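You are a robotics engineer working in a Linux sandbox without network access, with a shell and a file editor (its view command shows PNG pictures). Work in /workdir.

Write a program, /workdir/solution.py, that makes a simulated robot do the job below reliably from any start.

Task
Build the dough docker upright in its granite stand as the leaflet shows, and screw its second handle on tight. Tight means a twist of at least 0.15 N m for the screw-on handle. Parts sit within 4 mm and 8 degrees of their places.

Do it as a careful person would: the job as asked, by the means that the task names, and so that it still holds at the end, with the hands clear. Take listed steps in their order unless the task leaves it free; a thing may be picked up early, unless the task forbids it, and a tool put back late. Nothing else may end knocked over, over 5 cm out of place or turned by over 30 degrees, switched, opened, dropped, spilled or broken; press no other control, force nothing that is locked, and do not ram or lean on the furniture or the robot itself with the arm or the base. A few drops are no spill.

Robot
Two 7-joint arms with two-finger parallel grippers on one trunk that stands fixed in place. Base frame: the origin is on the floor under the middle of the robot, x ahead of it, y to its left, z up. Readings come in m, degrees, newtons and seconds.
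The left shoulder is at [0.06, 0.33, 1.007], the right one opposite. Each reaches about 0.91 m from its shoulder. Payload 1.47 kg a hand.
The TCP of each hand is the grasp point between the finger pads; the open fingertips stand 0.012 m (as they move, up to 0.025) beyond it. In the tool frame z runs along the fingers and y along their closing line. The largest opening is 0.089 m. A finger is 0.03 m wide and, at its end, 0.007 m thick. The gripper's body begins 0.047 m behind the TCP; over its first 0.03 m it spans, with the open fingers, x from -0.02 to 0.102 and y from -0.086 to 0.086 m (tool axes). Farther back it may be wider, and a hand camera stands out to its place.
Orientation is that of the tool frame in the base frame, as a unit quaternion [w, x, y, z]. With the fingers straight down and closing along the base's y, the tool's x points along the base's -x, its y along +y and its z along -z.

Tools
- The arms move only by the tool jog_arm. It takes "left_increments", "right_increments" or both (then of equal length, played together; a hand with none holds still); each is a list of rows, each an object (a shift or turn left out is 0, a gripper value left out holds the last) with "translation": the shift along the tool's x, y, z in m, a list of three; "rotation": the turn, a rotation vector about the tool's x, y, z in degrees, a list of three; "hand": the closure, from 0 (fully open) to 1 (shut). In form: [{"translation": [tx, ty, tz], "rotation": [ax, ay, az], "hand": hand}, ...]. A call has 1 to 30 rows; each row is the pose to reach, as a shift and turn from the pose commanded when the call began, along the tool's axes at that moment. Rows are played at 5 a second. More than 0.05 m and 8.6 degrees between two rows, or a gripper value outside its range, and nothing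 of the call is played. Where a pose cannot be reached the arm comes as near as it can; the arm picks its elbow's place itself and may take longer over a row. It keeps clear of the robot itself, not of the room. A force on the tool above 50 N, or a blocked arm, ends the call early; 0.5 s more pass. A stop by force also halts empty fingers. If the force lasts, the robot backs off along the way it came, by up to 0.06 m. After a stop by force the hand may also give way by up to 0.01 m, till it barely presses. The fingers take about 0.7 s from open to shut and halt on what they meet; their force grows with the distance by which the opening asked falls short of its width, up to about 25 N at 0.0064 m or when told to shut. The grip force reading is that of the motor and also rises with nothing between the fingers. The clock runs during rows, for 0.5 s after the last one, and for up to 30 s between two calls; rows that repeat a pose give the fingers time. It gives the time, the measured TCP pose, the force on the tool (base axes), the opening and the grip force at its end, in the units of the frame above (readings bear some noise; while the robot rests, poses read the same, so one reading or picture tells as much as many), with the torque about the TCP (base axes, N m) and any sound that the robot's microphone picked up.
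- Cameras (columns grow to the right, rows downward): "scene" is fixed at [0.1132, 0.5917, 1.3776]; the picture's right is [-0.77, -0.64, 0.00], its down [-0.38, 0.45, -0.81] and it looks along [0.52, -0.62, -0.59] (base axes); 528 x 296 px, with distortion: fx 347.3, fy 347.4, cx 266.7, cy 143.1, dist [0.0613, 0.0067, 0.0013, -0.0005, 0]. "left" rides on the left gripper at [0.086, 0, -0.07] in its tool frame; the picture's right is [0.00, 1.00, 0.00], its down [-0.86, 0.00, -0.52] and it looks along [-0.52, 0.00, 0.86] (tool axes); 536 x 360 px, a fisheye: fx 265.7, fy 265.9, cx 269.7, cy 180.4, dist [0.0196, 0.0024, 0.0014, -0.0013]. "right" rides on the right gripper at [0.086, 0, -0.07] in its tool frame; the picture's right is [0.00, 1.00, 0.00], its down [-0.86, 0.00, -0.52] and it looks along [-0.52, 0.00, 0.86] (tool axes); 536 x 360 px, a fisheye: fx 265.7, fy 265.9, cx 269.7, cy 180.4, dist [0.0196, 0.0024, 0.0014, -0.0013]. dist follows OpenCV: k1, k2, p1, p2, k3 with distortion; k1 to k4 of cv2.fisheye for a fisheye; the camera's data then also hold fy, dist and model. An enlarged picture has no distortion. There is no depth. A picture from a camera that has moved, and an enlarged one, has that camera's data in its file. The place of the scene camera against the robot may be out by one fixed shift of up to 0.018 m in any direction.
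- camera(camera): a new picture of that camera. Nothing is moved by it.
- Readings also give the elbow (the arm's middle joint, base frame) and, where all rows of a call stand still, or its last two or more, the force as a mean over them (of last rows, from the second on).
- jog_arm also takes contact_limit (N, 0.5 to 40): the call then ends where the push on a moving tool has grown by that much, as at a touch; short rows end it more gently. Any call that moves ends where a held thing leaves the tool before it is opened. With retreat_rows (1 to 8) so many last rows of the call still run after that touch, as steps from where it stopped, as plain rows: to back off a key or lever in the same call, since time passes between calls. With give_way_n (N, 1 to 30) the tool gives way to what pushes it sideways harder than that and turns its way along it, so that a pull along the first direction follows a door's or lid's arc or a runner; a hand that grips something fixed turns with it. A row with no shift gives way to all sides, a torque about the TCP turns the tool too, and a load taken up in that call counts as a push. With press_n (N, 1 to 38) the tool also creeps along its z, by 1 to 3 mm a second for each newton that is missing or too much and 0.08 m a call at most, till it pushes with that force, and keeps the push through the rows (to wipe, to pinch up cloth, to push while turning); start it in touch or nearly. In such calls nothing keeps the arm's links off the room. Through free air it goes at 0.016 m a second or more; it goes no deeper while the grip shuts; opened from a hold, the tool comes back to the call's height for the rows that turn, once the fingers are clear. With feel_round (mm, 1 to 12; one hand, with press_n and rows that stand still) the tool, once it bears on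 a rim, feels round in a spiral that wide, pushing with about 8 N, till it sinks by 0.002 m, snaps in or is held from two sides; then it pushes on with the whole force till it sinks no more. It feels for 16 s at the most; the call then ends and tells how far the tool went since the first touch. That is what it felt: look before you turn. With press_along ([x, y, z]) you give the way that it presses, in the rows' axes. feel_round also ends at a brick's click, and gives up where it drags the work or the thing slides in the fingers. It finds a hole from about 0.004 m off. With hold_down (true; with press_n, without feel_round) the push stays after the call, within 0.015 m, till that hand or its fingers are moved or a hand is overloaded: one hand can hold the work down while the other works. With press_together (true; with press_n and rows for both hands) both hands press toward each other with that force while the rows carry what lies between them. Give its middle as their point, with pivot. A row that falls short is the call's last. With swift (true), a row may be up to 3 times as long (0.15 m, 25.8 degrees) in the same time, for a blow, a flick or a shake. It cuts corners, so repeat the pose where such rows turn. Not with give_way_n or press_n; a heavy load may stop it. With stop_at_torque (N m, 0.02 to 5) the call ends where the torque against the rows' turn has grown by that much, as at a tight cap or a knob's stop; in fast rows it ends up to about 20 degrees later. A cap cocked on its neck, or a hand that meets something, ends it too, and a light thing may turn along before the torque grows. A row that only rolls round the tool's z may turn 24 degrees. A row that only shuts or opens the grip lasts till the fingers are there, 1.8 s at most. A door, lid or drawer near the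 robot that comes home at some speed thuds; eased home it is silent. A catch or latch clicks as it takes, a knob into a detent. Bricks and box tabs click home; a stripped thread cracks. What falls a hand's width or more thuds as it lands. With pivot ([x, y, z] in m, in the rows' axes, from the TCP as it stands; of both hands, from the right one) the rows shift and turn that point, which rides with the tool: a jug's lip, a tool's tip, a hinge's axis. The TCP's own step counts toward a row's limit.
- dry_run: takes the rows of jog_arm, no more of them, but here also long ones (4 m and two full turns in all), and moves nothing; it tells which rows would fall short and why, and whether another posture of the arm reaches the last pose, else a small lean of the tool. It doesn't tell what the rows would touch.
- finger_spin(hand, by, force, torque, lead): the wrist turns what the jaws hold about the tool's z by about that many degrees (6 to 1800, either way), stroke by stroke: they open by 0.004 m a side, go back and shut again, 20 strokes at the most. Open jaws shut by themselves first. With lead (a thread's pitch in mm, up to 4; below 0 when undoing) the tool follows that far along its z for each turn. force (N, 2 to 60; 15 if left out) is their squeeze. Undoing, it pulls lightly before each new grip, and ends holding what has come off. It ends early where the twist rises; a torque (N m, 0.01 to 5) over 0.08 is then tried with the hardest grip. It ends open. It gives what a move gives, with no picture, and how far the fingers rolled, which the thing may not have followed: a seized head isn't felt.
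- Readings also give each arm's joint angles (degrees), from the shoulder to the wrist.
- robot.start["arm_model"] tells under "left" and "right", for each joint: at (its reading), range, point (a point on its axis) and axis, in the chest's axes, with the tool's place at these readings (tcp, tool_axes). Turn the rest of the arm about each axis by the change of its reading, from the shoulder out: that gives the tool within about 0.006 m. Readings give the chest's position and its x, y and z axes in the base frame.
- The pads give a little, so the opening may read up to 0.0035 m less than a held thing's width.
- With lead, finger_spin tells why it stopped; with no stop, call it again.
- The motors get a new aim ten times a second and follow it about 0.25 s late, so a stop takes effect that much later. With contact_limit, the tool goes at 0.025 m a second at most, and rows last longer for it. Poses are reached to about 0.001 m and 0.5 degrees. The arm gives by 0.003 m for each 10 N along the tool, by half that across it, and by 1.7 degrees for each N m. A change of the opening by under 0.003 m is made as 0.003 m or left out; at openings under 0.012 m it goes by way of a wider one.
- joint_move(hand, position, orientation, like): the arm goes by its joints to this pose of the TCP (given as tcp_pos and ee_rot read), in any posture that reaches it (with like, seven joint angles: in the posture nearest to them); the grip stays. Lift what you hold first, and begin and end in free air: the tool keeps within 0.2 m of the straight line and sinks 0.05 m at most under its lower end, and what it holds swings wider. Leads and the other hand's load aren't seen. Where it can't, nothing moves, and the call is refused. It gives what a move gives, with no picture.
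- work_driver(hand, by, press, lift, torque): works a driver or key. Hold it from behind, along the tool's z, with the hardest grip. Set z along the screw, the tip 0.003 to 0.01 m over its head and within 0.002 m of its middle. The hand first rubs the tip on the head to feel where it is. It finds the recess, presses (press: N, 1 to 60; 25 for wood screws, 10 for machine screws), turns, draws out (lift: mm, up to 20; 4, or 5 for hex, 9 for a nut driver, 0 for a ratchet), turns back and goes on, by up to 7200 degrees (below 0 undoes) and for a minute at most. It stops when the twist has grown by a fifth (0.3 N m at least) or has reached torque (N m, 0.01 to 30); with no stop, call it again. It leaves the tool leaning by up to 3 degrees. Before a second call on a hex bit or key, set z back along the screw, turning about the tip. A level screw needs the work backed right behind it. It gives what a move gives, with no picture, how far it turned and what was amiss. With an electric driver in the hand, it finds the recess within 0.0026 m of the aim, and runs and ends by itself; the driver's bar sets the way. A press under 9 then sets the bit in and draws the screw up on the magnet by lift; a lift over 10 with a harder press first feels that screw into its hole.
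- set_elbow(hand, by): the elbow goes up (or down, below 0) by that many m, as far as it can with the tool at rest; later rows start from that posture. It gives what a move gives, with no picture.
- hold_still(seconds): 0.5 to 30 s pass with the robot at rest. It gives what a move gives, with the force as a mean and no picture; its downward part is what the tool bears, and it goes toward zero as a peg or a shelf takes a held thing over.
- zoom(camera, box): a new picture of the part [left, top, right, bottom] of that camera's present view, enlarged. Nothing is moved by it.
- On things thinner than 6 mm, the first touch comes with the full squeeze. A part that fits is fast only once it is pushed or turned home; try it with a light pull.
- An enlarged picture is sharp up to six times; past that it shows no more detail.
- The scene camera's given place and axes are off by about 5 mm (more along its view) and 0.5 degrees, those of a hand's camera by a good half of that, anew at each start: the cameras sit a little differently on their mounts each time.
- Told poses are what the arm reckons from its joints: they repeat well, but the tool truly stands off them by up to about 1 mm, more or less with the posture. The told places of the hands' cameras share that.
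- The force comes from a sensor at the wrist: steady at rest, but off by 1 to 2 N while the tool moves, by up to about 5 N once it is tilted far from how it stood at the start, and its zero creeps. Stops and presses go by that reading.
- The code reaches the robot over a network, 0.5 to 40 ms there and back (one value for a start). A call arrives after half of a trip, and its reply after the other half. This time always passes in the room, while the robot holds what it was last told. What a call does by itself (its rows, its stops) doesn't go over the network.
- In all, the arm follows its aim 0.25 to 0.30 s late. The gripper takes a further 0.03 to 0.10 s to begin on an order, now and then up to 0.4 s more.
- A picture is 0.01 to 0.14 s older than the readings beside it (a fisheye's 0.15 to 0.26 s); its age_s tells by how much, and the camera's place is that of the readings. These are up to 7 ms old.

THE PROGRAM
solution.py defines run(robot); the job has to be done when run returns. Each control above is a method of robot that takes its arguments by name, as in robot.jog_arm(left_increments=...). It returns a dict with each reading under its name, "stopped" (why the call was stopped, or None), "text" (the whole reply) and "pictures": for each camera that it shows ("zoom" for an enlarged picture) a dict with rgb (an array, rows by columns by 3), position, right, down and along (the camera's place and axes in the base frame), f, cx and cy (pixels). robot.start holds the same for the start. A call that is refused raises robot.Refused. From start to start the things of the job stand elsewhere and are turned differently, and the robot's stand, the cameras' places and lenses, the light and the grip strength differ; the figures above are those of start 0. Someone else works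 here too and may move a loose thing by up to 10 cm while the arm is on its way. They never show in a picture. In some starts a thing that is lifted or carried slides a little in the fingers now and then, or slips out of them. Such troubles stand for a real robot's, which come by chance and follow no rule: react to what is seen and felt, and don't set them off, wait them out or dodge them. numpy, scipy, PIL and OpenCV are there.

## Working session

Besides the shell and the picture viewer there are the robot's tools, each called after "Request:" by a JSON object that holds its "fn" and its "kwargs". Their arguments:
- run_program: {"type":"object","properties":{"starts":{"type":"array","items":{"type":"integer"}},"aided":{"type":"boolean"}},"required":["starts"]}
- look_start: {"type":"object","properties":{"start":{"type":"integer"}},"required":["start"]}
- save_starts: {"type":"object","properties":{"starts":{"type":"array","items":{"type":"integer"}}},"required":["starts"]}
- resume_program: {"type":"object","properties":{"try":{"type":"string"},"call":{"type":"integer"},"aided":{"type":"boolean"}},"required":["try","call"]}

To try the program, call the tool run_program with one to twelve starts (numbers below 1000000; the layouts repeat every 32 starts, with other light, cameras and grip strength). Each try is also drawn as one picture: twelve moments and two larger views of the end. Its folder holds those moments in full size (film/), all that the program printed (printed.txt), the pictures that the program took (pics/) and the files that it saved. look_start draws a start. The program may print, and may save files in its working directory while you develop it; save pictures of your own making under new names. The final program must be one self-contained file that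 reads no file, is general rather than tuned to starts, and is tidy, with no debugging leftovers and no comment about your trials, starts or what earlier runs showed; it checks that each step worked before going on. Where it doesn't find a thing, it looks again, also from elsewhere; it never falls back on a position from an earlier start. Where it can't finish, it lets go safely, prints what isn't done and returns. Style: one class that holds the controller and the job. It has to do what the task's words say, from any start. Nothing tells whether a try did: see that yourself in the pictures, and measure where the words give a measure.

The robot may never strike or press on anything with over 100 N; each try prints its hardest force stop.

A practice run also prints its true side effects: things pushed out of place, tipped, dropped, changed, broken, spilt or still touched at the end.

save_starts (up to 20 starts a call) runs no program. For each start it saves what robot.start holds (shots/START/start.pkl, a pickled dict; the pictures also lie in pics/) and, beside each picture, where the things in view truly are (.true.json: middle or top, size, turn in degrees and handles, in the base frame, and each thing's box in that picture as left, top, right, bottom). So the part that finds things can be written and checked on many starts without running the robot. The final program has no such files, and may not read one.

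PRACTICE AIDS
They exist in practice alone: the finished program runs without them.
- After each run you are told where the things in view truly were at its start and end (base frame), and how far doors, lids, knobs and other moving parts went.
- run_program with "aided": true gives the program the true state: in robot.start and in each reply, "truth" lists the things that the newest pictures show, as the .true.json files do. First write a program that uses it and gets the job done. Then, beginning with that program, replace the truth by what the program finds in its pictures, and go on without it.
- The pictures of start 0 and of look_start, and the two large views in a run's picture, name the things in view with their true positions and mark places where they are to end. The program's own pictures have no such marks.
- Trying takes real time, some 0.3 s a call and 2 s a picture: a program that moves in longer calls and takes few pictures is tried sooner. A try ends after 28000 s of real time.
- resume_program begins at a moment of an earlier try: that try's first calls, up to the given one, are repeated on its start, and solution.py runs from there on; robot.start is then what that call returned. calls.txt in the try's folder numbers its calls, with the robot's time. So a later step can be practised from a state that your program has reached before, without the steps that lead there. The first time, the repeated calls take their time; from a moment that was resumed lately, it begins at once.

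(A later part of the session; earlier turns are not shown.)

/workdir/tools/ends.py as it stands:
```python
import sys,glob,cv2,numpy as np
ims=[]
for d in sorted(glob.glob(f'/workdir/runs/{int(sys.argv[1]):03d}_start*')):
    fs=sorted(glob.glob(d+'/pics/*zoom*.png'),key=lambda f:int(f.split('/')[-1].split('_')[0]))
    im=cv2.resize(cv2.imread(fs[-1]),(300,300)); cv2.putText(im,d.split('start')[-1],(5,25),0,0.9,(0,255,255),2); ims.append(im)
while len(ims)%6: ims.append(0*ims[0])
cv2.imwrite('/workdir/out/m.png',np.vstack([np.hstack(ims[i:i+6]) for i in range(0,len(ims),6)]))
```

Request:
{"fn": "run_program", "kwargs": {"starts": [160,165,167,168,171,172,173,174,175,176,179,188]}}

```text
start 160: the program ran to its end; ended at 1017 s after 553 calls; force stops 0; side effects: none; picture: runs/037_start160/film.png
truly, at the start (base frame, m): granite stand middle [0.675, -0.051, 0.761], turned -86.0 degrees; docker axle middle [0.751, -0.55, 0.853], turned -85.0 degrees; spiked wheel middle [0.483, 0.24, 0.752], turned -150.0 degrees; red spacer middle [0.532, -0.293, 0.752], turned -134.0 degrees; spiked wheel middle [0.566, 0.241, 0.752], turned -178.0 degrees; red spacer middle [0.63, -0.279, 0.749], turned 176.0 degrees; spiked wheel middle [0.535, 0.326, 0.752], turned -92.0 degrees; red spacer middle [0.651, -0.335, 0.752], turned 122.0 degrees; spiked wheel middle [0.632, 0.114, 0.752], turned -18.0 degrees; red spacer middle [0.639, -0.495, 0.752], turned -32.0 degrees; spiked wheel middle [0.694, 0.228, 0.752], turned 126.0 degrees; red spacer middle [0.483, -0.55, 0.75], turned -75.0 degrees; spiked wheel middle [0.649, 0.323, 0.752], turned -95.0 degrees; red spacer middle [0.489, -0.445, 0.752], turned -21.0 degrees; spiked wheel middle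 [0.778, 0.225, 0.752], turned 170.0 degrees; steel collar middle [0.645, -0.403, 0.752], turned 79.0 degrees
truly, at the end (base frame, m): granite stand middle [0.675, -0.051, 0.761], turned -87.0 degrees; docker axle middle [0.675, -0.051, 0.853], turned -89.0 degrees; spiked wheel middle [0.674, -0.052, 0.899], turned 92.0 degrees; red spacer middle [0.674, -0.052, 0.925], turned -44.0 degrees; spiked wheel middle [0.674, -0.051, 0.863], turned 67.0 degrees; red spacer middle [0.675, -0.052, 0.836], turned 129.0 degrees; spiked wheel middle [0.674, -0.052, 0.881], turned -55.0 degrees; red spacer middle [0.674, -0.052, 0.872], turned 72.0 degrees; spiked wheel middle [0.674, -0.052, 0.916], turned 32.0 degrees; red spacer middle [0.674, -0.052, 0.89], turned -65.0 degrees; spiked wheel middle [0.674, -0.052, 0.827], turned 27.0 degrees; red spacer middle [0.675, -0.052, 0.854], turned -23.0 degrees; spiked wheel middle [0.674, -0.052, 0.845], turned 154.0 degrees; red spacer middle [0.675, -0.051, 0.907], turned 85.0 degrees; spiked wheel middle [0.675, -0.052, 0.934], turned 122.0 degrees; steel collar middle [0.675, -0.052, 0.943], turned 39.0 degrees

start 165: the program ran to its end; ended at 1014 s after 554 calls; force stops 0; side effects: none; picture: runs/037_start165/film.png
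truly, at the start (base frame, m): granite stand middle [0.628, 0.057, 0.761], turned -56.0 degrees; docker axle middle [0.71, -0.196, 0.853], turned 98.0 degrees; spiked wheel middle [0.513, 0.236, 0.751], turned 92.0 degrees; red spacer middle [0.497, -0.344, 0.752], turned -93.0 degrees; spiked wheel middle [0.495, 0.362, 0.752], turned -112.0 degrees; red spacer middle [0.601, -0.208, 0.752], turned -28.0 degrees; spiked wheel middle [0.572, 0.483, 0.752], turned -26.0 degrees; red spacer middle [0.502, -0.389, 0.752], turned 93.0 degrees; spiked wheel middle [0.631, 0.255, 0.752], turned -110.0 degrees; red spacer middle [0.638, -0.399, 0.752], turned -54.0 degrees; spiked wheel middle [0.608, 0.392, 0.752], turned 63.0 degrees; red spacer middle [0.52, -0.134, 0.75], turned 125.0 degrees; spiked wheel middle [0.692, 0.479, 0.752], turned 142.0 degrees; red spacer middle [0.676, -0.297, 0.752], turned -72.0 degrees; spiked wheel middle [0.733, 0.342, 0.752], turned -144.0 degrees; steel collar middle [0.655, -0.226, 0.752], turned 78.0 degrees
truly, at the end (base frame, m): granite stand middle [0.628, 0.057, 0.761], turned -56.0 degrees; docker axle middle [0.628, 0.057, 0.853], turned 121.0 degrees; spiked wheel middle [0.628, 0.057, 0.916], turned -148.0 degrees; red spacer middle [0.627, 0.057, 0.854], turned 32.0 degrees; spiked wheel middle [0.628, 0.057, 0.881], turned 151.0 degrees; red spacer middle [0.628, 0.058, 0.89], turned 63.0 degrees; spiked wheel middle [0.628, 0.057, 0.934], turned 33.0 degrees; red spacer middle [0.628, 0.057, 0.907], turned -140.0 degrees; spiked wheel middle [0.628, 0.058, 0.827], turned -176.0 degrees; red spacer middle [0.627, 0.058, 0.836], turned 59.0 degrees; spiked wheel middle [0.627, 0.057, 0.845], turned -29.0 degrees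; red spacer middle [0.628, 0.057, 0.925], turned 84.0 degrees; spiked wheel middle [0.628, 0.057, 0.899], turned 62.0 degrees; red spacer middle [0.628, 0.057, 0.872], turned 19.0 degrees; spiked wheel middle [0.628, 0.057, 0.863], turned -125.0 degrees; steel collar middle [0.628, 0.057, 0.943], turned 157.0 degrees

start 167: the program ran to its end; ended at 987 s after 541 calls; force stops 0; side effects: none; picture: runs/037_start167/film.png
truly, at the start (base frame, m): granite stand middle [0.532, 0.076, 0.761], turned 90.0 degrees; docker axle middle [0.644, -0.143, 0.853], turned -45.0 degrees; spiked wheel middle [0.386, 0.246, 0.752], turned -177.0 degrees; red spacer middle [0.382, -0.271, 0.752], turned 143.0 degrees; spiked wheel middle [0.403, 0.356, 0.752], turned -122.0 degrees; red spacer middle [0.518, -0.186, 0.752], turned -16.0 degrees; spiked wheel middle [0.376, 0.478, 0.751], turned 104.0 degrees; red spacer middle [0.584, -0.163, 0.752], turned -34.0 degrees; spiked wheel middle [0.521, 0.23, 0.751], turned -44.0 degrees; red spacer middle [0.577, -0.251, 0.752], turned -4.0 degrees; spiked wheel middle [0.544, 0.332, 0.752], turned -134.0 degrees; red spacer middle [0.438, -0.341, 0.752], turned -180.0 degrees; spiked wheel middle [0.523, 0.481, 0.752], turned 4.0 degrees; red spacer middle [0.376, -0.189, 0.752], turned 87.0 degrees; spiked wheel middle [0.641, 0.318, 0.752], turned 151.0 degrees; steel collar middle [0.494, -0.402, 0.744], turned 151.0 degrees
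truly, at the end (base frame, m): granite stand middle [0.532, 0.076, 0.761], turned 90.0 degrees; docker axle middle [0.532, 0.076, 0.853], turned -93.0 degrees; spiked wheel middle [0.532, 0.076, 0.934], turned -153.0 degrees; red spacer middle [0.532, 0.076, 0.872], turned 138.0 degrees; spiked wheel middle [0.532, 0.076, 0.899], turned 118.0 degrees; red spacer middle [0.532, 0.076, 0.836], turned 85.0 degrees; spiked wheel middle [0.532, 0.076, 0.916], turned -63.0 degrees; red spacer middle [0.532, 0.075, 0.89], turned -83.0 degrees; spiked wheel middle [0.533, 0.076, 0.863], turned 61.0 degrees; red spacer middle [0.532, 0.075, 0.925], turned -58.0 degrees; spiked wheel middle [0.532, 0.076, 0.845], turned -64.0 degrees; red spacer middle [0.532, 0.076, 0.907], turned -46.0 degrees; spiked wheel middle [0.532, 0.075, 0.881], turned 57.0 degrees; red spacer middle [0.532, 0.075, 0.854], turned 48.0 degrees; spiked wheel middle [0.532, 0.076, 0.827], turned -151.0 degrees; steel collar middle [0.532, 0.076, 0.943], turned -71.0 degrees

start 168: the program ran to its end; ended at 968 s after 536 calls; force stops 0; side effects: none; picture: runs/037_start168/film.png
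truly, at the start (base frame, m): granite stand middle [0.644, 0.013, 0.761], turned 106.0 degrees; docker axle middle [0.776, -0.213, 0.853], turned 67.0 degrees; spiked wheel middle [0.471, 0.21, 0.75], turned -67.0 degrees; red spacer middle [0.595, -0.412, 0.752], turned 144.0 degrees; spiked wheel middle [0.508, 0.33, 0.752], turned -4.0 degrees; red spacer middle [0.618, -0.312, 0.752], turned 67.0 degrees; spiked wheel middle [0.604, 0.411, 0.752], turned -120.0 degrees; red spacer middle [0.505, -0.437, 0.752], turned 163.0 degrees; spiked wheel middle [0.617, 0.229, 0.752], turned -168.0 degrees; red spacer middle [0.695, -0.406, 0.752], turned 74.0 degrees; spiked wheel middle [0.64, 0.315, 0.752], turned -90.0 degrees; red spacer middle [0.528, -0.37, 0.752], turned -140.0 degrees; spiked wheel middle [0.702, 0.417, 0.752], turned 11.0 degrees; red spacer middle [0.472, -0.255, 0.75], turned -146.0 degrees; spiked wheel middle [0.742, 0.316, 0.752], turned 81.0 degrees; steel collar middle [0.559, -0.266, 0.752], turned -99.0 degrees
truly, at the end (base frame, m): granite stand middle [0.644, 0.013, 0.761], turned 106.0 degrees; docker axle middle [0.644, 0.013, 0.853], turned 103.0 degrees; spiked wheel middle [0.644, 0.014, 0.934], turned -45.0 degrees; red spacer middle [0.645, 0.013, 0.854], turned -105.0 degrees; spiked wheel middle [0.645, 0.013, 0.916], turned 44.0 degrees; red spacer middle [0.645, 0.014, 0.907], turned 18.0 degrees; spiked wheel middle [0.644, 0.013, 0.881], turned 134.0 degrees; red spacer middle [0.644, 0.013, 0.89], turned -72.0 degrees; spiked wheel middle [0.645, 0.013, 0.827], turned 107.0 degrees; red spacer middle [0.645, 0.014, 0.925], turned 83.0 degrees; spiked wheel middle [0.645, 0.013, 0.863], turned -45.0 degrees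; red spacer middle [0.645, 0.013, 0.872], turned 171.0 degrees; spiked wheel middle [0.645, 0.014, 0.899], turned -75.0 degrees; red spacer middle [0.644, 0.013, 0.836], turned -166.0 degrees; spiked wheel middle [0.644, 0.014, 0.845], turned 15.0 degrees; steel collar middle [0.644, 0.013, 0.943], turned -164.0 degrees

start 171: the program ran to its end; ended at 1093 s after 612 calls; force stops 0; side effects: none; picture: runs/037_start171/film.png
truly, at the start (base frame, m): granite stand middle [0.725, 0.032, 0.761], turned 93.0 degrees; docker axle middle [0.751, -0.313, 0.853], turned 77.0 degrees; spiked wheel middle [0.493, 0.242, 0.752], turned 89.0 degrees; red spacer middle [0.487, -0.447, 0.752], turned 48.0 degrees; spiked wheel middle [0.527, 0.331, 0.752], turned -90.0 degrees; red spacer middle [0.65, -0.239, 0.752], turned -108.0 degrees; spiked wheel middle [0.552, 0.417, 0.752], turned 57.0 degrees; red spacer middle [0.486, -0.217, 0.752], turned 80.0 degrees; spiked wheel middle [0.651, 0.193, 0.75], turned 153.0 degrees; red spacer middle [0.686, -0.18, 0.751], turned 5.0 degrees; spiked wheel middle [0.682, 0.329, 0.752], turned -91.0 degrees; red spacer middle [0.516, -0.361, 0.752], turned 111.0 degrees; spiked wheel middle [0.639, 0.444, 0.752], turned 93.0 degrees; red spacer middle [0.595, -0.233, 0.752], turned -169.0 degrees; spiked wheel middle [0.766, 0.389, 0.752], turned -24.0 degrees; steel collar middle [0.678, -0.303, 0.752], turned -17.0 degrees
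truly, at the end (base frame, m): granite stand middle [0.725, 0.032, 0.761], turned 93.0 degrees; docker axle middle [0.725, 0.032, 0.853], turned 90.0 degrees; spiked wheel middle [0.725, 0.031, 0.845], turned 2.0 degrees; red spacer middle [0.726, 0.032, 0.925], turned -150.0 degrees; spiked wheel middle [0.726, 0.032, 0.881], turned -177.0 degrees; red spacer middle [0.725, 0.032, 0.89], turned -149.0 degrees; spiked wheel middle [0.725, 0.032, 0.899], turned 121.0 degrees; red spacer middle [0.725, 0.031, 0.836], turned 136.0 degrees; spiked wheel middle [0.725, 0.032, 0.934], turned -148.0 degrees; red spacer middle [0.725, 0.032, 0.907], turned 6.0 degrees; spiked wheel middle [0.725, 0.032, 0.827], turned -179.0 degrees; red spacer middle [0.726, 0.032, 0.854], turned 74.0 degrees; spiked wheel middle [0.726, 0.032, 0.863], turned 7.0 degrees; red spacer middle [0.726, 0.032, 0.872], turned -63.0 degrees; spiked wheel middle [0.725, 0.032, 0.916], turned -29.0 degrees; steel collar middle [0.726, 0.032, 0.943], turned -56.0 degrees

start 172: the program ran to its end; ended at 1061 s after 574 calls; force stops 0; side effects: none; picture: runs/037_start172/film.png
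truly, at the start (base frame, m): granite stand middle [0.552, -0.065, 0.761], turned 167.0 degrees; docker axle middle [0.797, -0.358, 0.845], turned -112.0 degrees; spiked wheel middle [0.5, 0.14, 0.752], turned -104.0 degrees; red spacer middle [0.501, -0.477, 0.752], turned -169.0 degrees; spiked wheel middle [0.428, 0.279, 0.752], turned 7.0 degrees; red spacer middle [0.482, -0.332, 0.752], turned 9.0 degrees; spiked wheel middle [0.445, 0.366, 0.752], turned -99.0 degrees; red spacer middle [0.552, -0.467, 0.752], turned 101.0 degrees; spiked wheel middle [0.59, 0.153, 0.752], turned -142.0 degrees; red spacer middle [0.571, -0.303, 0.752], turned 159.0 degrees; spiked wheel middle [0.59, 0.265, 0.752], turned -90.0 degrees; red spacer middle [0.543, -0.229, 0.75], turned -112.0 degrees; spiked wheel middle [0.59, 0.353, 0.752], turned -90.0 degrees; red spacer middle [0.428, -0.249, 0.752], turned -101.0 degrees; spiked wheel middle [0.702, 0.364, 0.752], turned 156.0 degrees; steel collar middle [0.598, -0.41, 0.752], turned -55.0 degrees
truly, at the end (base frame, m): granite stand middle [0.552, -0.065, 0.761], turned 167.0 degrees; docker axle middle [0.552, -0.065, 0.853], turned -106.0 degrees; spiked wheel middle [0.551, -0.066, 0.899], turned 167.0 degrees; red spacer middle [0.552, -0.065, 0.907], turned -34.0 degrees; spiked wheel middle [0.551, -0.065, 0.934], turned 15.0 degrees; red spacer middle [0.552, -0.065, 0.854], turned -51.0 degrees; spiked wheel middle [0.551, -0.065, 0.916], turned -44.0 degrees; red spacer middle [0.552, -0.066, 0.925], turned 65.0 degrees; spiked wheel middle [0.552, -0.066, 0.881], turned 139.0 degrees; red spacer middle [0.552, -0.066, 0.89], turned 108.0 degrees; spiked wheel middle [0.551, -0.066, 0.827], turned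 166.0 degrees; spiked wheel middle [0.552, -0.065, 0.863], turned 165.0 degrees; red spacer middle [0.552, -0.065, 0.872], turned -48.0 degrees; spiked wheel middle [0.552, -0.066, 0.845], turned 80.0 degrees; steel collar middle [0.552, -0.066, 0.943], turned -88.0 degrees; screw-on handle middle [0.552, -0.065, 0.985], turned 136.0 degrees
spiked wheel: it has gone from its place

start 173: the program ran to its end; ended at 1067 s after 565 calls; force stops 0; side effects: none; picture: runs/037_start173/film.png
truly, at the start (base frame, m): granite stand middle [0.641, -0.038, 0.761], turned 93.0 degrees; docker axle middle [0.799, -0.307, 0.845], turned 119.0 degrees; spiked wheel middle [0.424, 0.19, 0.751], turned -90.0 degrees; red spacer middle [0.643, -0.35, 0.752], turned 75.0 degrees; spiked wheel middle [0.428, 0.333, 0.752], turned 1.0 degrees; red spacer middle [0.422, -0.179, 0.744], turned 127.0 degrees; spiked wheel middle [0.439, 0.416, 0.752], turned 1.0 degrees; red spacer middle [0.558, -0.204, 0.751], turned -168.0 degrees; spiked wheel middle [0.544, 0.2, 0.752], turned -52.0 degrees; red spacer middle [0.615, -0.198, 0.75], turned 66.0 degrees; spiked wheel middle [0.561, 0.358, 0.752], turned 179.0 degrees; red spacer middle [0.476, -0.246, 0.752], turned 18.0 degrees; spiked wheel middle [0.622, 0.443, 0.752], turned 83.0 degrees; red spacer middle [0.622, -0.301, 0.752], turned 177.0 degrees; spiked wheel middle [0.715, 0.372, 0.752], turned 34.0 degrees; steel collar middle [0.453, -0.418, 0.752], turned -98.0 degrees
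truly, at the end (base frame, m): granite stand middle [0.641, -0.038, 0.761], turned 92.0 degrees; docker axle middle [0.641, -0.038, 0.853], turned 179.0 degrees; spiked wheel middle [0.641, -0.038, 0.934], turned 117.0 degrees; red spacer middle [0.641, -0.038, 0.907], turned 172.0 degrees; spiked wheel middle [0.641, -0.038, 0.899], turned -3.0 degrees; red spacer middle [0.642, -0.038, 0.872], turned 49.0 degrees; spiked wheel middle [0.641, -0.038, 0.916], turned 27.0 degrees; red spacer middle [0.641, -0.038, 0.925], turned 152.0 degrees; spiked wheel middle [0.642, -0.038, 0.827], turned 0.0 degrees; spiked wheel middle [0.641, -0.038, 0.863], turned -144.0 degrees; spiked wheel middle [0.641, -0.038, 0.881], turned 87.0 degrees; red spacer middle [0.641, -0.038, 0.89], turned 145.0 degrees; spiked wheel middle [0.641, -0.038, 0.845], turned 25.0 degrees; steel collar middle [0.641, -0.038, 0.943], turned -147.0 degrees; screw-on handle middle [0.641, -0.038, 0.985], turned 177.0 degrees; parts board middle [0.578, -0.337, 0.759], turned -89.0 degrees
red spacer: it left the fingers

start 174: the program ran to its end; ended at 1050 s after 573 calls; force stops 0; side effects: none; picture: runs/037_start174/film.png
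truly, at the start (base frame, m): granite stand middle [0.644, -0.178, 0.761], turned -125.0 degrees; docker axle middle [0.793, -0.575, 0.853], turned 81.0 degrees; spiked wheel middle [0.53, 0.057, 0.752], turned -88.0 degrees; red spacer middle [0.545, -0.325, 0.749], turned 40.0 degrees; spiked wheel middle [0.544, 0.147, 0.752], turned -142.0 degrees; red spacer middle [0.539, -0.403, 0.752], turned -154.0 degrees; spiked wheel middle [0.48, 0.249, 0.752], turned 68.0 degrees; red spacer middle [0.643, -0.452, 0.752], turned -128.0 degrees; spiked wheel middle [0.631, 0.043, 0.752], turned -31.0 degrees; red spacer middle [0.478, -0.543, 0.752], turned -25.0 degrees; spiked wheel middle [0.681, 0.14, 0.752], turned 137.0 degrees; red spacer middle [0.68, -0.598, 0.751], turned -7.0 degrees; spiked wheel middle [0.65, 0.237, 0.752], turned -154.0 degrees; red spacer middle [0.574, -0.475, 0.752], turned -66.0 degrees; spiked wheel middle [0.781, 0.171, 0.752], turned 142.0 degrees; steel collar middle [0.562, -0.593, 0.752], turned 137.0 degrees
truly, at the end (base frame, m): granite stand middle [0.644, -0.178, 0.761], turned -125.0 degrees; docker axle middle [0.644, -0.178, 0.853], turned 142.0 degrees; spiked wheel middle [0.644, -0.179, 0.845], turned -158.0 degrees; red spacer middle [0.645, -0.178, 0.836], turned -28.0 degrees; spiked wheel middle [0.644, -0.178, 0.863], turned 144.0 degrees; red spacer middle [0.644, -0.178, 0.89], turned 137.0 degrees; spiked wheel middle [0.644, -0.178, 0.934], turned 23.0 degrees; red spacer middle [0.644, -0.179, 0.854], turned -166.0 degrees; spiked wheel middle [0.644, -0.179, 0.899], turned -97.0 degrees; red spacer middle [0.645, -0.179, 0.872], turned -15.0 degrees; spiked wheel middle [0.644, -0.179, 0.881],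 turned 87.0 degrees; red spacer middle [0.644, -0.178, 0.925], turned 78.0 degrees; spiked wheel middle [0.644, -0.178, 0.827], turned 114.0 degrees; red spacer middle [0.645, -0.178, 0.907], turned -118.0 degrees; spiked wheel middle [0.644, -0.179, 0.916], turned 173.0 degrees; steel collar middle [0.644, -0.178, 0.943], turned -116.0 degrees
spiked wheel: the fingers didn't close on it

start 175: the program ran to its end; ended at 1018 s after 554 calls; force stops 0; side effects: none; picture: runs/037_start175/film.png
truly, at the start (base frame, m): granite stand middle [0.729, 0.024, 0.761], turned -1.0 degrees; docker axle middle [0.82, -0.31, 0.845], turned -102.0 degrees; spiked wheel middle [0.527, 0.203, 0.752], turned 90.0 degrees; red spacer middle [0.582, -0.326, 0.752], turned -76.0 degrees; spiked wheel middle [0.49, 0.309, 0.752], turned -14.0 degrees; red spacer middle [0.473, -0.255, 0.75], turned -107.0 degrees; spiked wheel middle [0.567, 0.397, 0.752], turned -86.0 degrees; red spacer middle [0.529, -0.428, 0.752], turned -73.0 degrees; spiked wheel middle [0.644, 0.177, 0.75], turned -119.0 degrees; red spacer middle [0.486, -0.202, 0.752], turned -1.0 degrees; spiked wheel middle [0.703, 0.309, 0.752], turned -5.0 degrees; red spacer middle [0.694, -0.264, 0.752], turned 151.0 degrees; spiked wheel middle [0.688, 0.42, 0.752], turned -21.0 degrees; red spacer middle [0.691, -0.349, 0.752], turned 119.0 degrees; spiked wheel middle [0.727, 0.197, 0.752], turned 9.0 degrees; steel collar middle [0.627, -0.394, 0.752], turned -120.0 degrees
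truly, at the end (base frame, m): granite stand middle [0.729, 0.024, 0.761], turned -1.0 degrees; docker axle middle [0.729, 0.024, 0.853], turned -94.0 degrees; spiked wheel middle [0.729, 0.024, 0.899], turned -2.0 degrees; red spacer middle [0.729, 0.024, 0.907], turned -124.0 degrees; spiked wheel middle [0.729, 0.025, 0.881], turned 60.0 degrees; red spacer middle [0.729, 0.025, 0.836], turned -10.0 degrees; spiked wheel middle [0.73, 0.024, 0.845], turned -27.0 degrees; red spacer middle [0.729, 0.025, 0.89], turned -102.0 degrees; spiked wheel middle [0.729, 0.024, 0.934], turned -63.0 degrees; red spacer middle [0.73, 0.024, 0.854], turned -27.0 degrees; spiked wheel middle [0.728, 0.024, 0.827], turned 19.0 degrees; red spacer middle [0.729, 0.024, 0.925], turned -104.0 degrees; spiked wheel middle [0.729, 0.025, 0.863], turned -94.0 degrees; red spacer middle [0.729, 0.025, 0.872], turned -166.0 degrees; spiked wheel middle [0.729, 0.024, 0.916], turned -33.0 degrees; steel collar middle [0.729, 0.024, 0.943], turned -156.0 degrees

start 176: the program ran to its end; ended at 1015 s after 556 calls; force stops 0; side effects: none; picture: runs/037_start176/film.png
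truly, at the start (base frame, m): granite stand middle [0.653, 0.021, 0.761], turned -16.0 degrees; docker axle middle [0.889, -0.341, 0.845], turned -15.0 degrees; spiked wheel middle [0.525, 0.204, 0.751], turned 74.0 degrees; red spacer middle [0.568, -0.183, 0.752], turned 38.0 degrees; spiked wheel middle [0.576, 0.31, 0.752], turned -7.0 degrees; red spacer middle [0.662, -0.435, 0.751], turned -11.0 degrees; spiked wheel middle [0.59, 0.403, 0.752], turned -90.0 degrees; red spacer middle [0.66, -0.382, 0.752], turned 145.0 degrees; spiked wheel middle [0.618, 0.196, 0.752], turned 14.0 degrees; red spacer middle [0.55, -0.337, 0.752], turned 68.0 degrees; spiked wheel middle [0.721, 0.309, 0.752], turned 62.0 degrees; red spacer middle [0.645, -0.327, 0.752], turned -23.0 degrees; spiked wheel middle [0.704, 0.204, 0.752], turned -27.0 degrees; red spacer middle [0.72, -0.419, 0.752], turned -111.0 degrees; spiked wheel middle [0.79, 0.422, 0.752], turned 38.0 degrees; steel collar middle [0.711, -0.283, 0.752], turned -104.0 degrees
truly, at the end (base frame, m): granite stand middle [0.653, 0.021, 0.761], turned -16.0 degrees; docker axle middle [0.653, 0.021, 0.853], turned 71.0 degrees; spiked wheel middle [0.652, 0.021, 0.934], turned 102.0 degrees; red spacer middle [0.652, 0.021, 0.836], turned 129.0 degrees; spiked wheel middle [0.652, 0.021, 0.899], turned 42.0 degrees; red spacer middle [0.653, 0.022, 0.925], turned 58.0 degrees; spiked wheel middle [0.652, 0.021, 0.916], turned -46.0 degrees; red spacer middle [0.653, 0.021, 0.854], turned 115.0 degrees; spiked wheel middle [0.653, 0.021, 0.845], turned -81.0 degrees; red spacer middle [0.653, 0.021, 0.907], turned 19.0 degrees; spiked wheel middle [0.653, 0.021, 0.827], turned 72.0 degrees; red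 spacer middle [0.653, 0.021, 0.872], turned 68.0 degrees; spiked wheel middle [0.653, 0.021, 0.863], turned -112.0 degrees; red spacer middle [0.653, 0.021, 0.89], turned -117.0 degrees; spiked wheel middle [0.652, 0.021, 0.881], turned 13.0 degrees; steel collar middle [0.652, 0.021, 0.943], turned -122.0 degrees

start 179: the program ran to its end; ended at 1197 s after 633 calls; force stops 0; side effects: none; picture: runs/037_start179/film.png
truly, at the start (base frame, m): granite stand middle [0.577, 0.031, 0.761], turned -6.0 degrees; docker axle middle [0.757, -0.463, 0.805], turned -71.0 degrees; spiked wheel middle [0.451, 0.252, 0.752], turned -29.0 degrees; red spacer middle [0.436, -0.304, 0.752], turned 95.0 degrees; spiked wheel middle [0.447, 0.377, 0.752], turned -99.0 degrees; red spacer middle [0.561, -0.128, 0.752], turned 22.0 degrees; spiked wheel middle [0.477, 0.493, 0.752], turned 5.0 degrees; red spacer middle [0.536, -0.375, 0.752], turned -164.0 degrees; spiked wheel middle [0.59, 0.277, 0.752], turned -90.0 degrees; red spacer middle [0.537, -0.21, 0.752], turned -180.0 degrees; spiked wheel middle [0.627, 0.36, 0.752], turned 141.0 degrees; red spacer middle [0.591, -0.348, 0.752], turned -43.0 degrees; spiked wheel middle [0.604, 0.486, 0.752], turned -123.0 degrees; red spacer middle [0.484, -0.217, 0.752], turned 179.0 degrees; spiked wheel middle [0.726, 0.418, 0.752], turned 171.0 degrees; steel collar middle [0.594, -0.223, 0.752], turned -46.0 degrees
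truly, at the end (base frame, m): granite stand middle [0.577, 0.031, 0.761], turned -6.0 degrees; docker axle middle [0.577, 0.031, 0.853], turned 170.0 degrees; spiked wheel middle [0.577, 0.031, 0.916], turned -42.0 degrees; red spacer middle [0.577, 0.031, 0.907], turned 113.0 degrees; spiked wheel middle [0.578, 0.031, 0.881], turned 139.0 degrees; red spacer middle [0.577, 0.031, 0.89], turned 99.0 degrees; spiked wheel middle [0.577, 0.031, 0.934], turned -131.0 degrees; red spacer middle [0.577, 0.031, 0.872], turned -26.0 degrees; spiked wheel middle [0.577, 0.031, 0.827], turned -11.0 degrees; red spacer middle [0.577, 0.031, 0.854], turned 125.0 degrees; spiked wheel middle [0.577, 0.031, 0.845], turned 53.0 degrees; red spacer middle [0.578, 0.031, 0.925], turned -80.0 degrees; spiked wheel middle [0.577, 0.031, 0.863], turned -98.0 degrees; red spacer middle [0.578, 0.03, 0.836], turned -70.0 degrees; spiked wheel middle [0.577, 0.031, 0.899], turned 168.0 degrees; steel collar middle [0.578, 0.031, 0.943], turned 50.0 degrees
axle: it didn't go in
axle: it didn't go in
axle: it didn't go in
axle: it didn't go in
axle: it didn't go in
axle: it didn't go in
axle: it didn't go in
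spiked wheel: it has gone from its place

start 188: the program ran to its end; ended at 1237 s after 660 calls; force stops 0; side effects: none; picture: runs/037_start188/film.png
truly, at the start (base frame, m): granite stand middle [0.613, 0.051, 0.761], turned 109.0 degrees; docker axle middle [0.74, -0.049, 0.758], turned 92.0 degrees; spiked wheel middle [0.705, 0.414, 0.752], turned 75.0 degrees; red spacer middle [0.643, -0.179, 0.75], turned -47.0 degrees; spiked wheel middle [0.477, 0.325, 0.752], turned -159.0 degrees; red spacer middle [0.496, -0.413, 0.752], turned 174.0 degrees; spiked wheel middle [0.507, 0.44, 0.752], turned -125.0 degrees; red spacer middle [0.658, -0.344, 0.752], turned -57.0 degrees; spiked wheel middle [0.621, 0.219, 0.752], turned 56.0 degrees; red spacer middle [0.502, -0.316, 0.752], turned 109.0 degrees; spiked wheel middle [0.496, 0.233, 0.752], turned -28.0 degrees; red spacer middle [0.497, -0.186, 0.752], turned -145.0 degrees; spiked wheel middle [0.598, 0.411, 0.752], turned -135.0 degrees; red spacer middle [0.599, -0.338, 0.752], turned 111.0 degrees; spiked wheel middle [0.762, 0.284, 0.752], turned -16.0 degrees; steel collar middle [0.679, -0.452, 0.75], turned 152.0 degrees
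truly, at the end (base frame, m): granite stand middle [0.613, 0.051, 0.761], turned 109.0 degrees; docker axle middle [0.613, 0.051, 0.853], turned -164.0 degrees; spiked wheel middle [0.613, 0.051, 0.827], turned -17.0 degrees; red spacer middle [0.613, 0.051, 0.907], turned -83.0 degrees; spiked wheel middle [0.613, 0.051, 0.934], turned -134.0 degrees; red spacer middle [0.613, 0.051, 0.925], turned 127.0 degrees; spiked wheel middle [0.613, 0.051, 0.916], turned 106.0 degrees; spiked wheel middle [0.613, 0.051, 0.845], turned 105.0 degrees; red spacer middle [0.613, 0.051, 0.872], turned 42.0 degrees; spiked wheel middle [0.613, 0.051, 0.881], turned -45.0 degrees; spiked wheel middle [0.613, 0.051, 0.863], turned -106.0 degrees; red spacer middle [0.613, 0.051, 0.89], turned -144.0 degrees; spiked wheel middle [0.613, 0.051, 0.899], turned -45.0 degrees; steel collar middle [0.613, 0.051, 0.943], turned -139.0 degrees; screw-on handle middle [0.613, 0.051, 0.985], turned -119.0 degrees; parts board middle [0.64, 0.315, 0.744], turned -90.0 degrees
axle: it didn't go in
axle: it didn't go in
axle: it didn't go in
axle: it didn't go in
axle: it didn't go in
axle: it didn't go in
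axle: it didn't go in
screw-on handle: no hand could take it where it lay
```

```bash
cd /workdir/tools; python ends.py 37; cd /workdir; cmp solution.py old/final_c.py && echo same; wc -l solution.py; ls -la out/m.png
```

```text
same
1554 solution.py
-rw-r--r-- 1 agent agent 1443897 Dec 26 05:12 out/m.png
```

View /workdir/out/m.png

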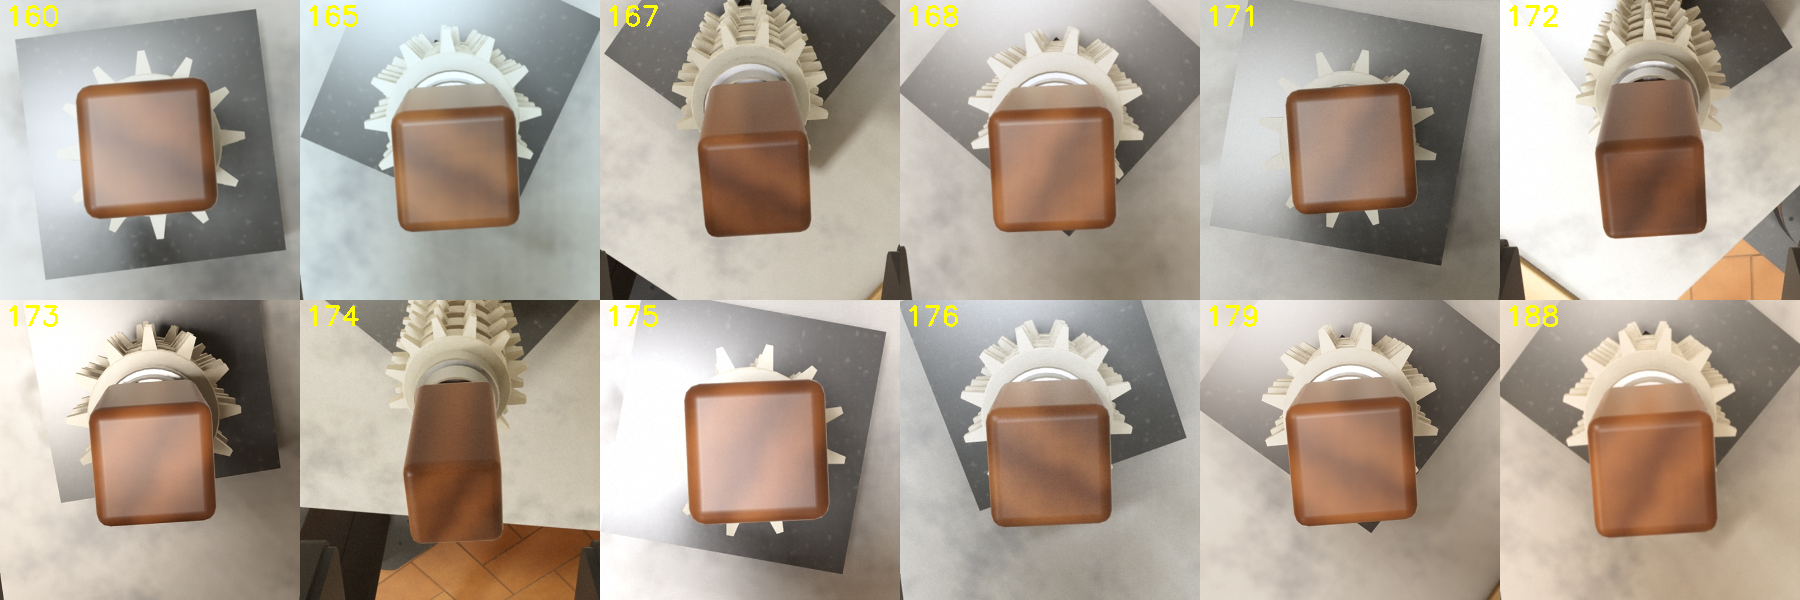

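```bash
cd /workdir; cat tools/ends.py; ls; ls runs 2>/dev/null | tail -20; ls tries 2>/dev/null | tail -20
```

```text
import sys,glob,cv2,numpy as np
ims=[]
for d in sorted(glob.glob(f'/workdir/runs/{int(sys.argv[1]):03d}_start*')):
    fs=sorted(glob.glob(d+'/pics/*zoom*.png'),key=lambda f:int(f.split('/')[-1].split('_')[0]))
    im=cv2.resize(cv2.imread(fs[-1]),(300,300)); cv2.putText(im,d.split('start')[-1],(5,25),0,0.9,(0,255,255),2); ims.append(im)
while len(ims)%6: ims.append(0*ims[0])
cv2.imwrite('/workdir/out/m.png',np.vstack([np.hstack(ims[i:i+6]) for i in range(0,len(ims),6)]))
lib0.py
old
out
pics
runs
shots
solution.py
src
start0
tools
035_start134
035_start137
035_start138
035_start145
035_start146
035_start153
035_start156
035_start158
037_start160
037_start165
037_start167
037_start168
037_start171
037_start172
037_start173
037_start174
037_start175
037_start176
037_start179
037_start188
```

```bash
cd /workdir/runs; ls 037_start160; for d in 037_start*; do echo "== $d"; tail -n 6 $d/printed.txt | cut -c1-260; done
```

```text
calls.txt
film
film.png
pics
printed.txt
solution.py
== 037_start160
== 037_start165
== 037_start167
== 037_start168
== 037_start171
== 037_start172
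spiked wheel: it has gone from its place
== 037_start173
red spacer: it left the fingers
== 037_start174
spiked wheel: the fingers didn't close on it
== 037_start175
== 037_start176
== 037_start179
axle: it didn't go in
axle: it didn't go in
axle: it didn't go in
axle: it didn't go in
axle: it didn't go in
spiked wheel: it has gone from its place
== 037_start188
axle: it didn't go in
axle: it didn't go in
axle: it didn't go in
axle: it didn't go in
axle: it didn't go in
screw-on handle: no hand could take it where it lay
```

```bash
cd /workdir; grep -n "def \|^class \|^import\|^from" solution.py | head -150; grep -n "open(\|pickle\|truth\|imwrite\|\.save(" solution.py
```

```text
6:from contextlib import suppress
7:from itertools import islice
8:from types import SimpleNamespace as Record
10:import cv2
11:import numpy as np
12:from scipy.sparse.csgraph import dijkstra
13:from scipy.spatial.transform import Rotation
20:def length(vectors):
24:def unit(vectors):
28:def angle(a, b):
32:def heading(direction):
36:def grid(*axes):
40:def frame(place=(0, 0, 0), turn=(0, 0, 0)):
48:def turn_of(pose):
52:def spin(degrees):
56:def pitch(degrees):
60:def rise(height):
64:def shifted(pose, by):
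71:def relative(pose, other):
76:def rolled_like(pose, other):
81:def line(start, end, step, turn_step):
89:def apply(pose, points):
95:def downward(place, yaw, tilt):
100:def polyline(corners, step):
109:def circle(radius, z, count=24):
114:def rectangle(half_x, half_y, z, count=32):
119:def moved(pose, rows):
124:def distance_outside(solids, points):
137:def carried(poses, balls):
143:def clearance(things, balls):
169:def disc(bottom, top, radius):
173:def block(bottom, top, half_x, half_y, corner=0.0):
177:def curved_edges(bottom, top, half_x, half_y, corner):
195:def shape_of(name, solids, marks=(), rests=(), **traits):
226:def postures(height, leans, headings, spins=(0,)):
232:def ring_shape(name, solids, marks, spins=(0,), **traits):
239:def spiked_outline():
246:def rod_shape(name, solids, usual, fallen, **traits):
290:def on_stand(stand, built):
295:def beyond(things, points):
301:def floor_under(things, points, inset=0.0):
307:def beyond_boards(things, points):
311:def axle_rests(axle, things):
319:def ring_rest(ring, things, outward):
337:def view_of(picture, pose):
348:def masked(view, balls):
358:def project(view, points, shifts=None):
373:def sample(image, pixels):
381:def contrast(view, pixels, normals, blur=1):
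393:def redness(view, points, shifts):
401:def visible_edges(shape, eye, most):
416:def drawn_edges(view, shape, pose, most=400):
425:def telling(views, shape, pose):
430:def nearest_edges(view, pixels, normals, reach):
441:def nudged(pose, middle, change):
447:def fit(views, shape, start, slack, reach):
480:def match(views, shape, pose, shifts, step):
492:def best_fit(views, shape, poses, shifts, step, slack, tries=3):
499:def around(reach, step):
504:def middle_of(thing):
508:def bulk(parts):
513:def has_tint(views, shape, pose, shifts):
520:def best_views(views, place, count=3):
522:    def worth(view):
529:def likely_places(views, shape, rests, places, count):
548:def distinct(things, count):
558:def find(views, shape, low, high, count, others=(), fallen=False):
571:def guesses(part):
578:def settled(views, thing, things):
605:def level_fit(views, thing, reach):
611:def in_fingers(views, part, tool):
623:def scene_in(views, built, wanted):
625:    def one(shape, low, high):
660:def finger_reach(opening):
665:def hand_balls(opening):
674:def arm_of(model, chest):
686:def forward(arm, joints):
698:def inverse(arm, poses, seeds=None):
720:def strain(joints):
728:def arm_balls(points):
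745:def gripping(width, opening, grips):
753:def ring_grips(width, spiked=False):
765:def rod_grips(width, opening, heights, tilts, turns, skews=(0,), across=np.eye(4)):
792:def level_ahead(tools):
797:def backed(tools, distance=APPROACH):
801:def lifted(tools):
805:def standing(things):
809:def efforts(arm, stages):
828:def picking(part, grips, things):
836:def plan_placing(arm, held, goal, things):
860:def plan_drag(arm, part, things):
885:def plan_look(arm, part, things):
900:def stances(shape):
907:def free_spots(things, stand, count=14):
921:def route(arm, start, end, balls, things, barred):
968:class DockerBuilder:
973:    def __init__(self, robot):
987:    def call(self, control, **arguments):
995:    def reading(self, name):
998:    def tool(self):
1003:    def rest(self):
1008:    def arrived(self, stop, aim):
1016:    def jog(self, *poses, step=0.03, turn=7.5, **options):
1028:    def go(self, *poses):
1034:    def feel(self, pose, force):
1039:    def fingers(self, opening):
1043:    def grip(self, grips):
1049:    def way_to(self, joints, barred=()):
1052:    def swing(self, joints, pose=None, halvings=3):
1067:    def travel(self, pose, joints=None):
1079:    def park(self):
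1084:    def use(self, hand):
1092:    def things(self, but=None):
1098:    def riding(self):
1103:    def view(self, picture):
1108:    def look_about(self):
1113:    def look(self, *things):
1125:    def calibrate(self):
1136:    def overview(self):
1145:    def survey(self):
1155:    def go_near(self, part, unrest):
1171:    def search(self, shape):
1182:    def dither(self, costs, unrest):
1186:    def seat_height(self):
1190:    def goals(self, shape):
1210:    def plan_pick(self, part, grips):
1230:    def plan_delivery(self):
1241:    def see(self, part, poses, reach):
1251:    def is_there(self, part):
1259:    def candidates(self, shape):
1269:    def choose(self, shape):
1283:    def drag(self, part):
1297:    def fetch(self, shape):
1319:    def carrying(self):
1322:    def sight(self, *marks):
1337:    def hover(self, place, height):
1343:    def release(self):
1348:    def deliver(self):
1372:    def slide_on(self, down):
1384:    def confirm(self):
1398:    def screwed(self, pose, degrees):
1403:    def stroke(self, home, end, **options):
1410:    def turned(home, pose):
1413:    def twist(self):
1418:    def start_thread(self, down):
1441:    def turn_down(self, home, twist):
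1466:    def screw_on(self, down):
1482:    def recover(self):
1490:    def persist(self, task, step):
1507:    def get_ready(self):
```

```bash
cd /workdir; sed -n 1380,1554p solution.py; for d in runs/037_start160; do tail -n 25 $d/calls.txt | cut -c1-260; done
```

```text
                self.held.pose = self.held.pose @ spin(6 * (self.held.tries - 1) * (-1) ** self.held.tries)
            raise RuntimeError("it didn't go in")
        self.release()

    def confirm(self):
        """Checks that the part last offered to the docker sits in its place, looking from elsewhere if need be."""
        part = Record(shape=self.offered.shape, pose=self.stand.pose @ self.offered.pose)
        for again in range(4):
            if again and not self.go_near(part, again - 1):
                break
            if level_fit(self.look(part), part, 0.004).support > SURELY_SEEN:
                self.built.append(self.offered)
                self.offered = None
                return
        self.offered = None
        raise RuntimeError("it isn't in its place")

    # ---- the screw-on handle
    def screwed(self, pose, degrees):
        """A pose turned clockwise about the docker's axis, and sunk as the thread would sink it."""
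        axis = self.stand.pose[:3, 3]
        return frame(axis - UP * THREAD_PITCH * degrees / 360, (0, 0, -degrees)) @ shifted(pose, -axis)

    def stroke(self, home, end, **options):
        """Turns the hand about the docker's axis to so many degrees past a pose; tells whether it got there."""
        start = self.turned(home, self.aim)
        turns = np.linspace(start, end, int(abs(end - start) / 7.5) + 2)[1:]
        return not self.jog(*[self.screwed(home, turn) for turn in turns], turn=8.5, **options)

    @staticmethod
    def turned(home, pose):
        return -turn_of(pose @ np.linalg.inv(home))[2]

    def twist(self):
        """The torque on the hand about the docker's axis."""
        lever = self.reading("tcp_pos") - self.stand.pose[:3, 3]
        return self.reading("torque")[2] + np.cross(lever, self.reading("wrist_force"))[2]

    def start_thread(self, down):
        """Sets the handle on the stud and turns it under pressure; a light pull tells whether the thread took.

        The force reading depends on the arm's posture, so the free handle is weighed in that of the pull."""
        above = self.aim
        self.stroke(above, STROKE)
        weight = self.rest()
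        self.stroke(above, 0)
        if self.feel(shifted(down, -0.009 * UP), 3) < 0.003:
            raise RuntimeError("it missed the stud")
        home = self.aim
        self.stroke(home, STROKE, press_n=5, press_along=(-UP @ home[:3, :3]).tolist())
        # A press leaves the commanded pose some way under the tool, so the rise is measured.
        for _ in range(6):
            self.jog(shifted(self.aim, 0.003 * UP))
            self.aim = self.tool()
            if self.aim[2, 3] > home[2, 3] + 0.002:
                break
        if self.rest() > weight - 2:
            raise RuntimeError("the thread didn't take")
        self.jog(self.screwed(home, STROKE))
        return home

    def turn_down(self, home, twist):
        """Turns the open hand back, then the handle on: fast while it runs free, in small steps once it bears.

        It is tight at a hard stop, or when it has borne a firm twist for as far as the stack can give.
        The twist is measured against that on the open hand at both ends of the stroke; the last one is returned."""
        self.fingers(0.05)
        idle, steps = [self.twist()], 4 * (twist > SNUG)
        self.stroke(home, self.turned(home, self.aim) - STROKE)
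        idle.insert(0, self.twist())
        self.fingers(0)
        if self.reading("grip_width") < 0.02:
            raise RuntimeError("it has come off the axle")
        for _ in range(STROKE):
            if steps or twist > SNUG:
                self.stroke(home, self.turned(home, self.aim) + 2)
                steps = max(steps - 1, 0)
            else:
                self.borne, steps = 0, 0 if self.stroke(home, STROKE, stop_at_torque=SNUG + 0.02) else 6
            twist = self.twist() - np.interp(self.turned(home, self.aim), (0, STROKE), idle)
            self.borne += 2 * (twist > FIRM)
            self.tight = twist > TIGHT or self.borne > BEARING_TURN
            if self.tight or self.turned(home, self.aim) > STROKE - 1:
                break
        return twist

    def screw_on(self, down):
        """Starts the handle and screws it down stroke by stroke. It is let go only once the thread holds it."""
        home = self.start_thread(down)
        grip, self.held, twist = self.held.pose, None, 0
        for strokes in range(1, 2 * FULL_TURNS * 360 // STROKE):
            home = shifted(home, -UP * THREAD_PITCH * STROKE / 360)
            twist = self.turn_down(home, twist)
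            if self.tight:
                break
        roll = heading(relative(self.stand.pose, self.tool() @ grip)[:3, 0])
        self.offered = Record(shape=HANDLE, pose=rise(self.seat_height()) @ spin(roll))
        self.tight = self.tight and strokes * STROKE > (FULL_TURNS - 2) * 360
        self.fingers(0.05)
        self.go(backed(self.aim))

    # ---- the whole
    def recover(self):
        """Gets the hand clear after a setback."""
        self.outdated = self.outdated or not self.held
        headroom = np.clip(PARKED[2] - self.aim[2, 3], 0, LIFT)
        self.jog(shifted(self.aim, headroom * UP) if self.held else backed(self.aim))
        if abs(self.reading("joint angles")[2]) > 45:
            self.call("set_elbow", hand=self.hand, by=0.3)

    def persist(self, task, step):
        """Repeats a step till it tells that the task is done, and gets clear after each setback."""
        self.setbacks, self.misses, stuck = 0, 0, False
        for _ in range(PATIENCE):
            try:
                if stuck:
                    stuck = False
                    self.recover()
                if step():
                    return
            except RuntimeError as setback:
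                print(f"{task}: {setback}")
                self.setbacks, stuck = self.setbacks + 1, True
            if self.misses == SEARCHES:
                break
        raise RuntimeError(f"gave up on the {task}")

    def get_ready(self):
        for hand in SIDES:
            self.hand = hand
            self.aim = self.tool()
            self.go(shifted(self.aim, UP * max(1.1 - self.aim[2, 3], 0)))
            self.park()
            self.go(shifted(self.aim, [0.03 * (self.setbacks % 4), 0, 0]))
            self.calibrate()
        return True

    def advance(self):
        """Takes the next step with the part that is due, and tells whether that is now on the docker."""
        count = len(self.built)
        if self.held:
            self.deliver()
        elif self.offered:
            self.confirm()
        else:
            self.fetch(ORDER[count])
        return len(self.built) > count

    def withdraw(self):
        """Puts down what is still held, and parks the hand."""
        self.outdated = True
        if self.held and self.setbacks < 3:
            self.deliver()
        elif self.held:
            self.feel(shifted(self.aim, UP * (TABLE_TOP - self.aim[2, 3])), 3)
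            self.release()
        self.park()
        return True

    def build(self):
        try:
            self.persist("cameras", self.get_ready)
            for shape in ORDER:
                self.persist(shape.name, self.advance)
        except RuntimeError as failure:
            missing = ", ".join(shape.name for shape in ORDER[len(self.built):])
            print(f"Not done ({failure}). Still to go on: {missing}.")
        if not self.tight:
            print("Not done: the screw-on handle isn't screwed down tight.")
        with suppress(RuntimeError):
            self.persist("withdrawal", self.withdraw)


def run(robot):
    DockerBuilder(robot).build()
529 983.7 s jog_arm
530 984.9 s jog_arm
531 988.5 s jog_arm
532 989.7 s jog_arm
533 992.9 s jog_arm
534 993.8 s jog_arm
535 997.3 s jog_arm
536 998.1 s jog_arm
537 998.8 s jog_arm
538 999.6 s jog_arm
539 1000.4 s jog_arm
540 1001.2 s jog_arm
541 1002.0 s jog_arm
542 1003.0 s jog_arm
543 1006.4 s jog_arm
544 1007.6 s jog_arm
545 1008.3 s jog_arm
546 1009.1 s jog_arm
547 1009.9 s jog_arm
548 1010.7 s jog_arm
549 1011.6 s jog_arm
550 1012.8 s jog_arm
551 1013.8 s hold_still
552 1013.9 s zoom
553 1017.3 s joint_move
```

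```bash
cd /workdir/runs; for d in 037_start*; do cmp $d/solution.py ../solution.py && echo "$d same; $(wc -l < $d/printed.txt) lines"; done; cat 037_start179/printed.txt; echo; cat 037_start188/printed.txt; grep -n "^TIGHT\|^FIRM\|TWIST\|^PITCH\|^LEAD" ../solution.py
```

```text
037_start160 same; 0 lines
037_start165 same; 0 lines
037_start167 same; 0 lines
037_start168 same; 0 lines
037_start171 same; 0 lines
037_start172 same; 1 lines
037_start173 same; 1 lines
037_start174 same; 1 lines
037_start175 same; 0 lines
037_start176 same; 0 lines
037_start179 same; 8 lines
037_start188 same; 8 lines
axle: it didn't go in
axle: it didn't go in
axle: it didn't go in
axle: it didn't go in
axle: it didn't go in
axle: it didn't go in
axle: it didn't go in
spiked wheel: it has gone from its place

axle: it didn't go in
axle: it didn't go in
axle: it didn't go in
axle: it didn't go in
axle: it didn't go in
axle: it didn't go in
axle: it didn't go in
screw-on handle: no hand could take it where it lay
963:FIRM = 0.18
964:TIGHT = 0.5
```

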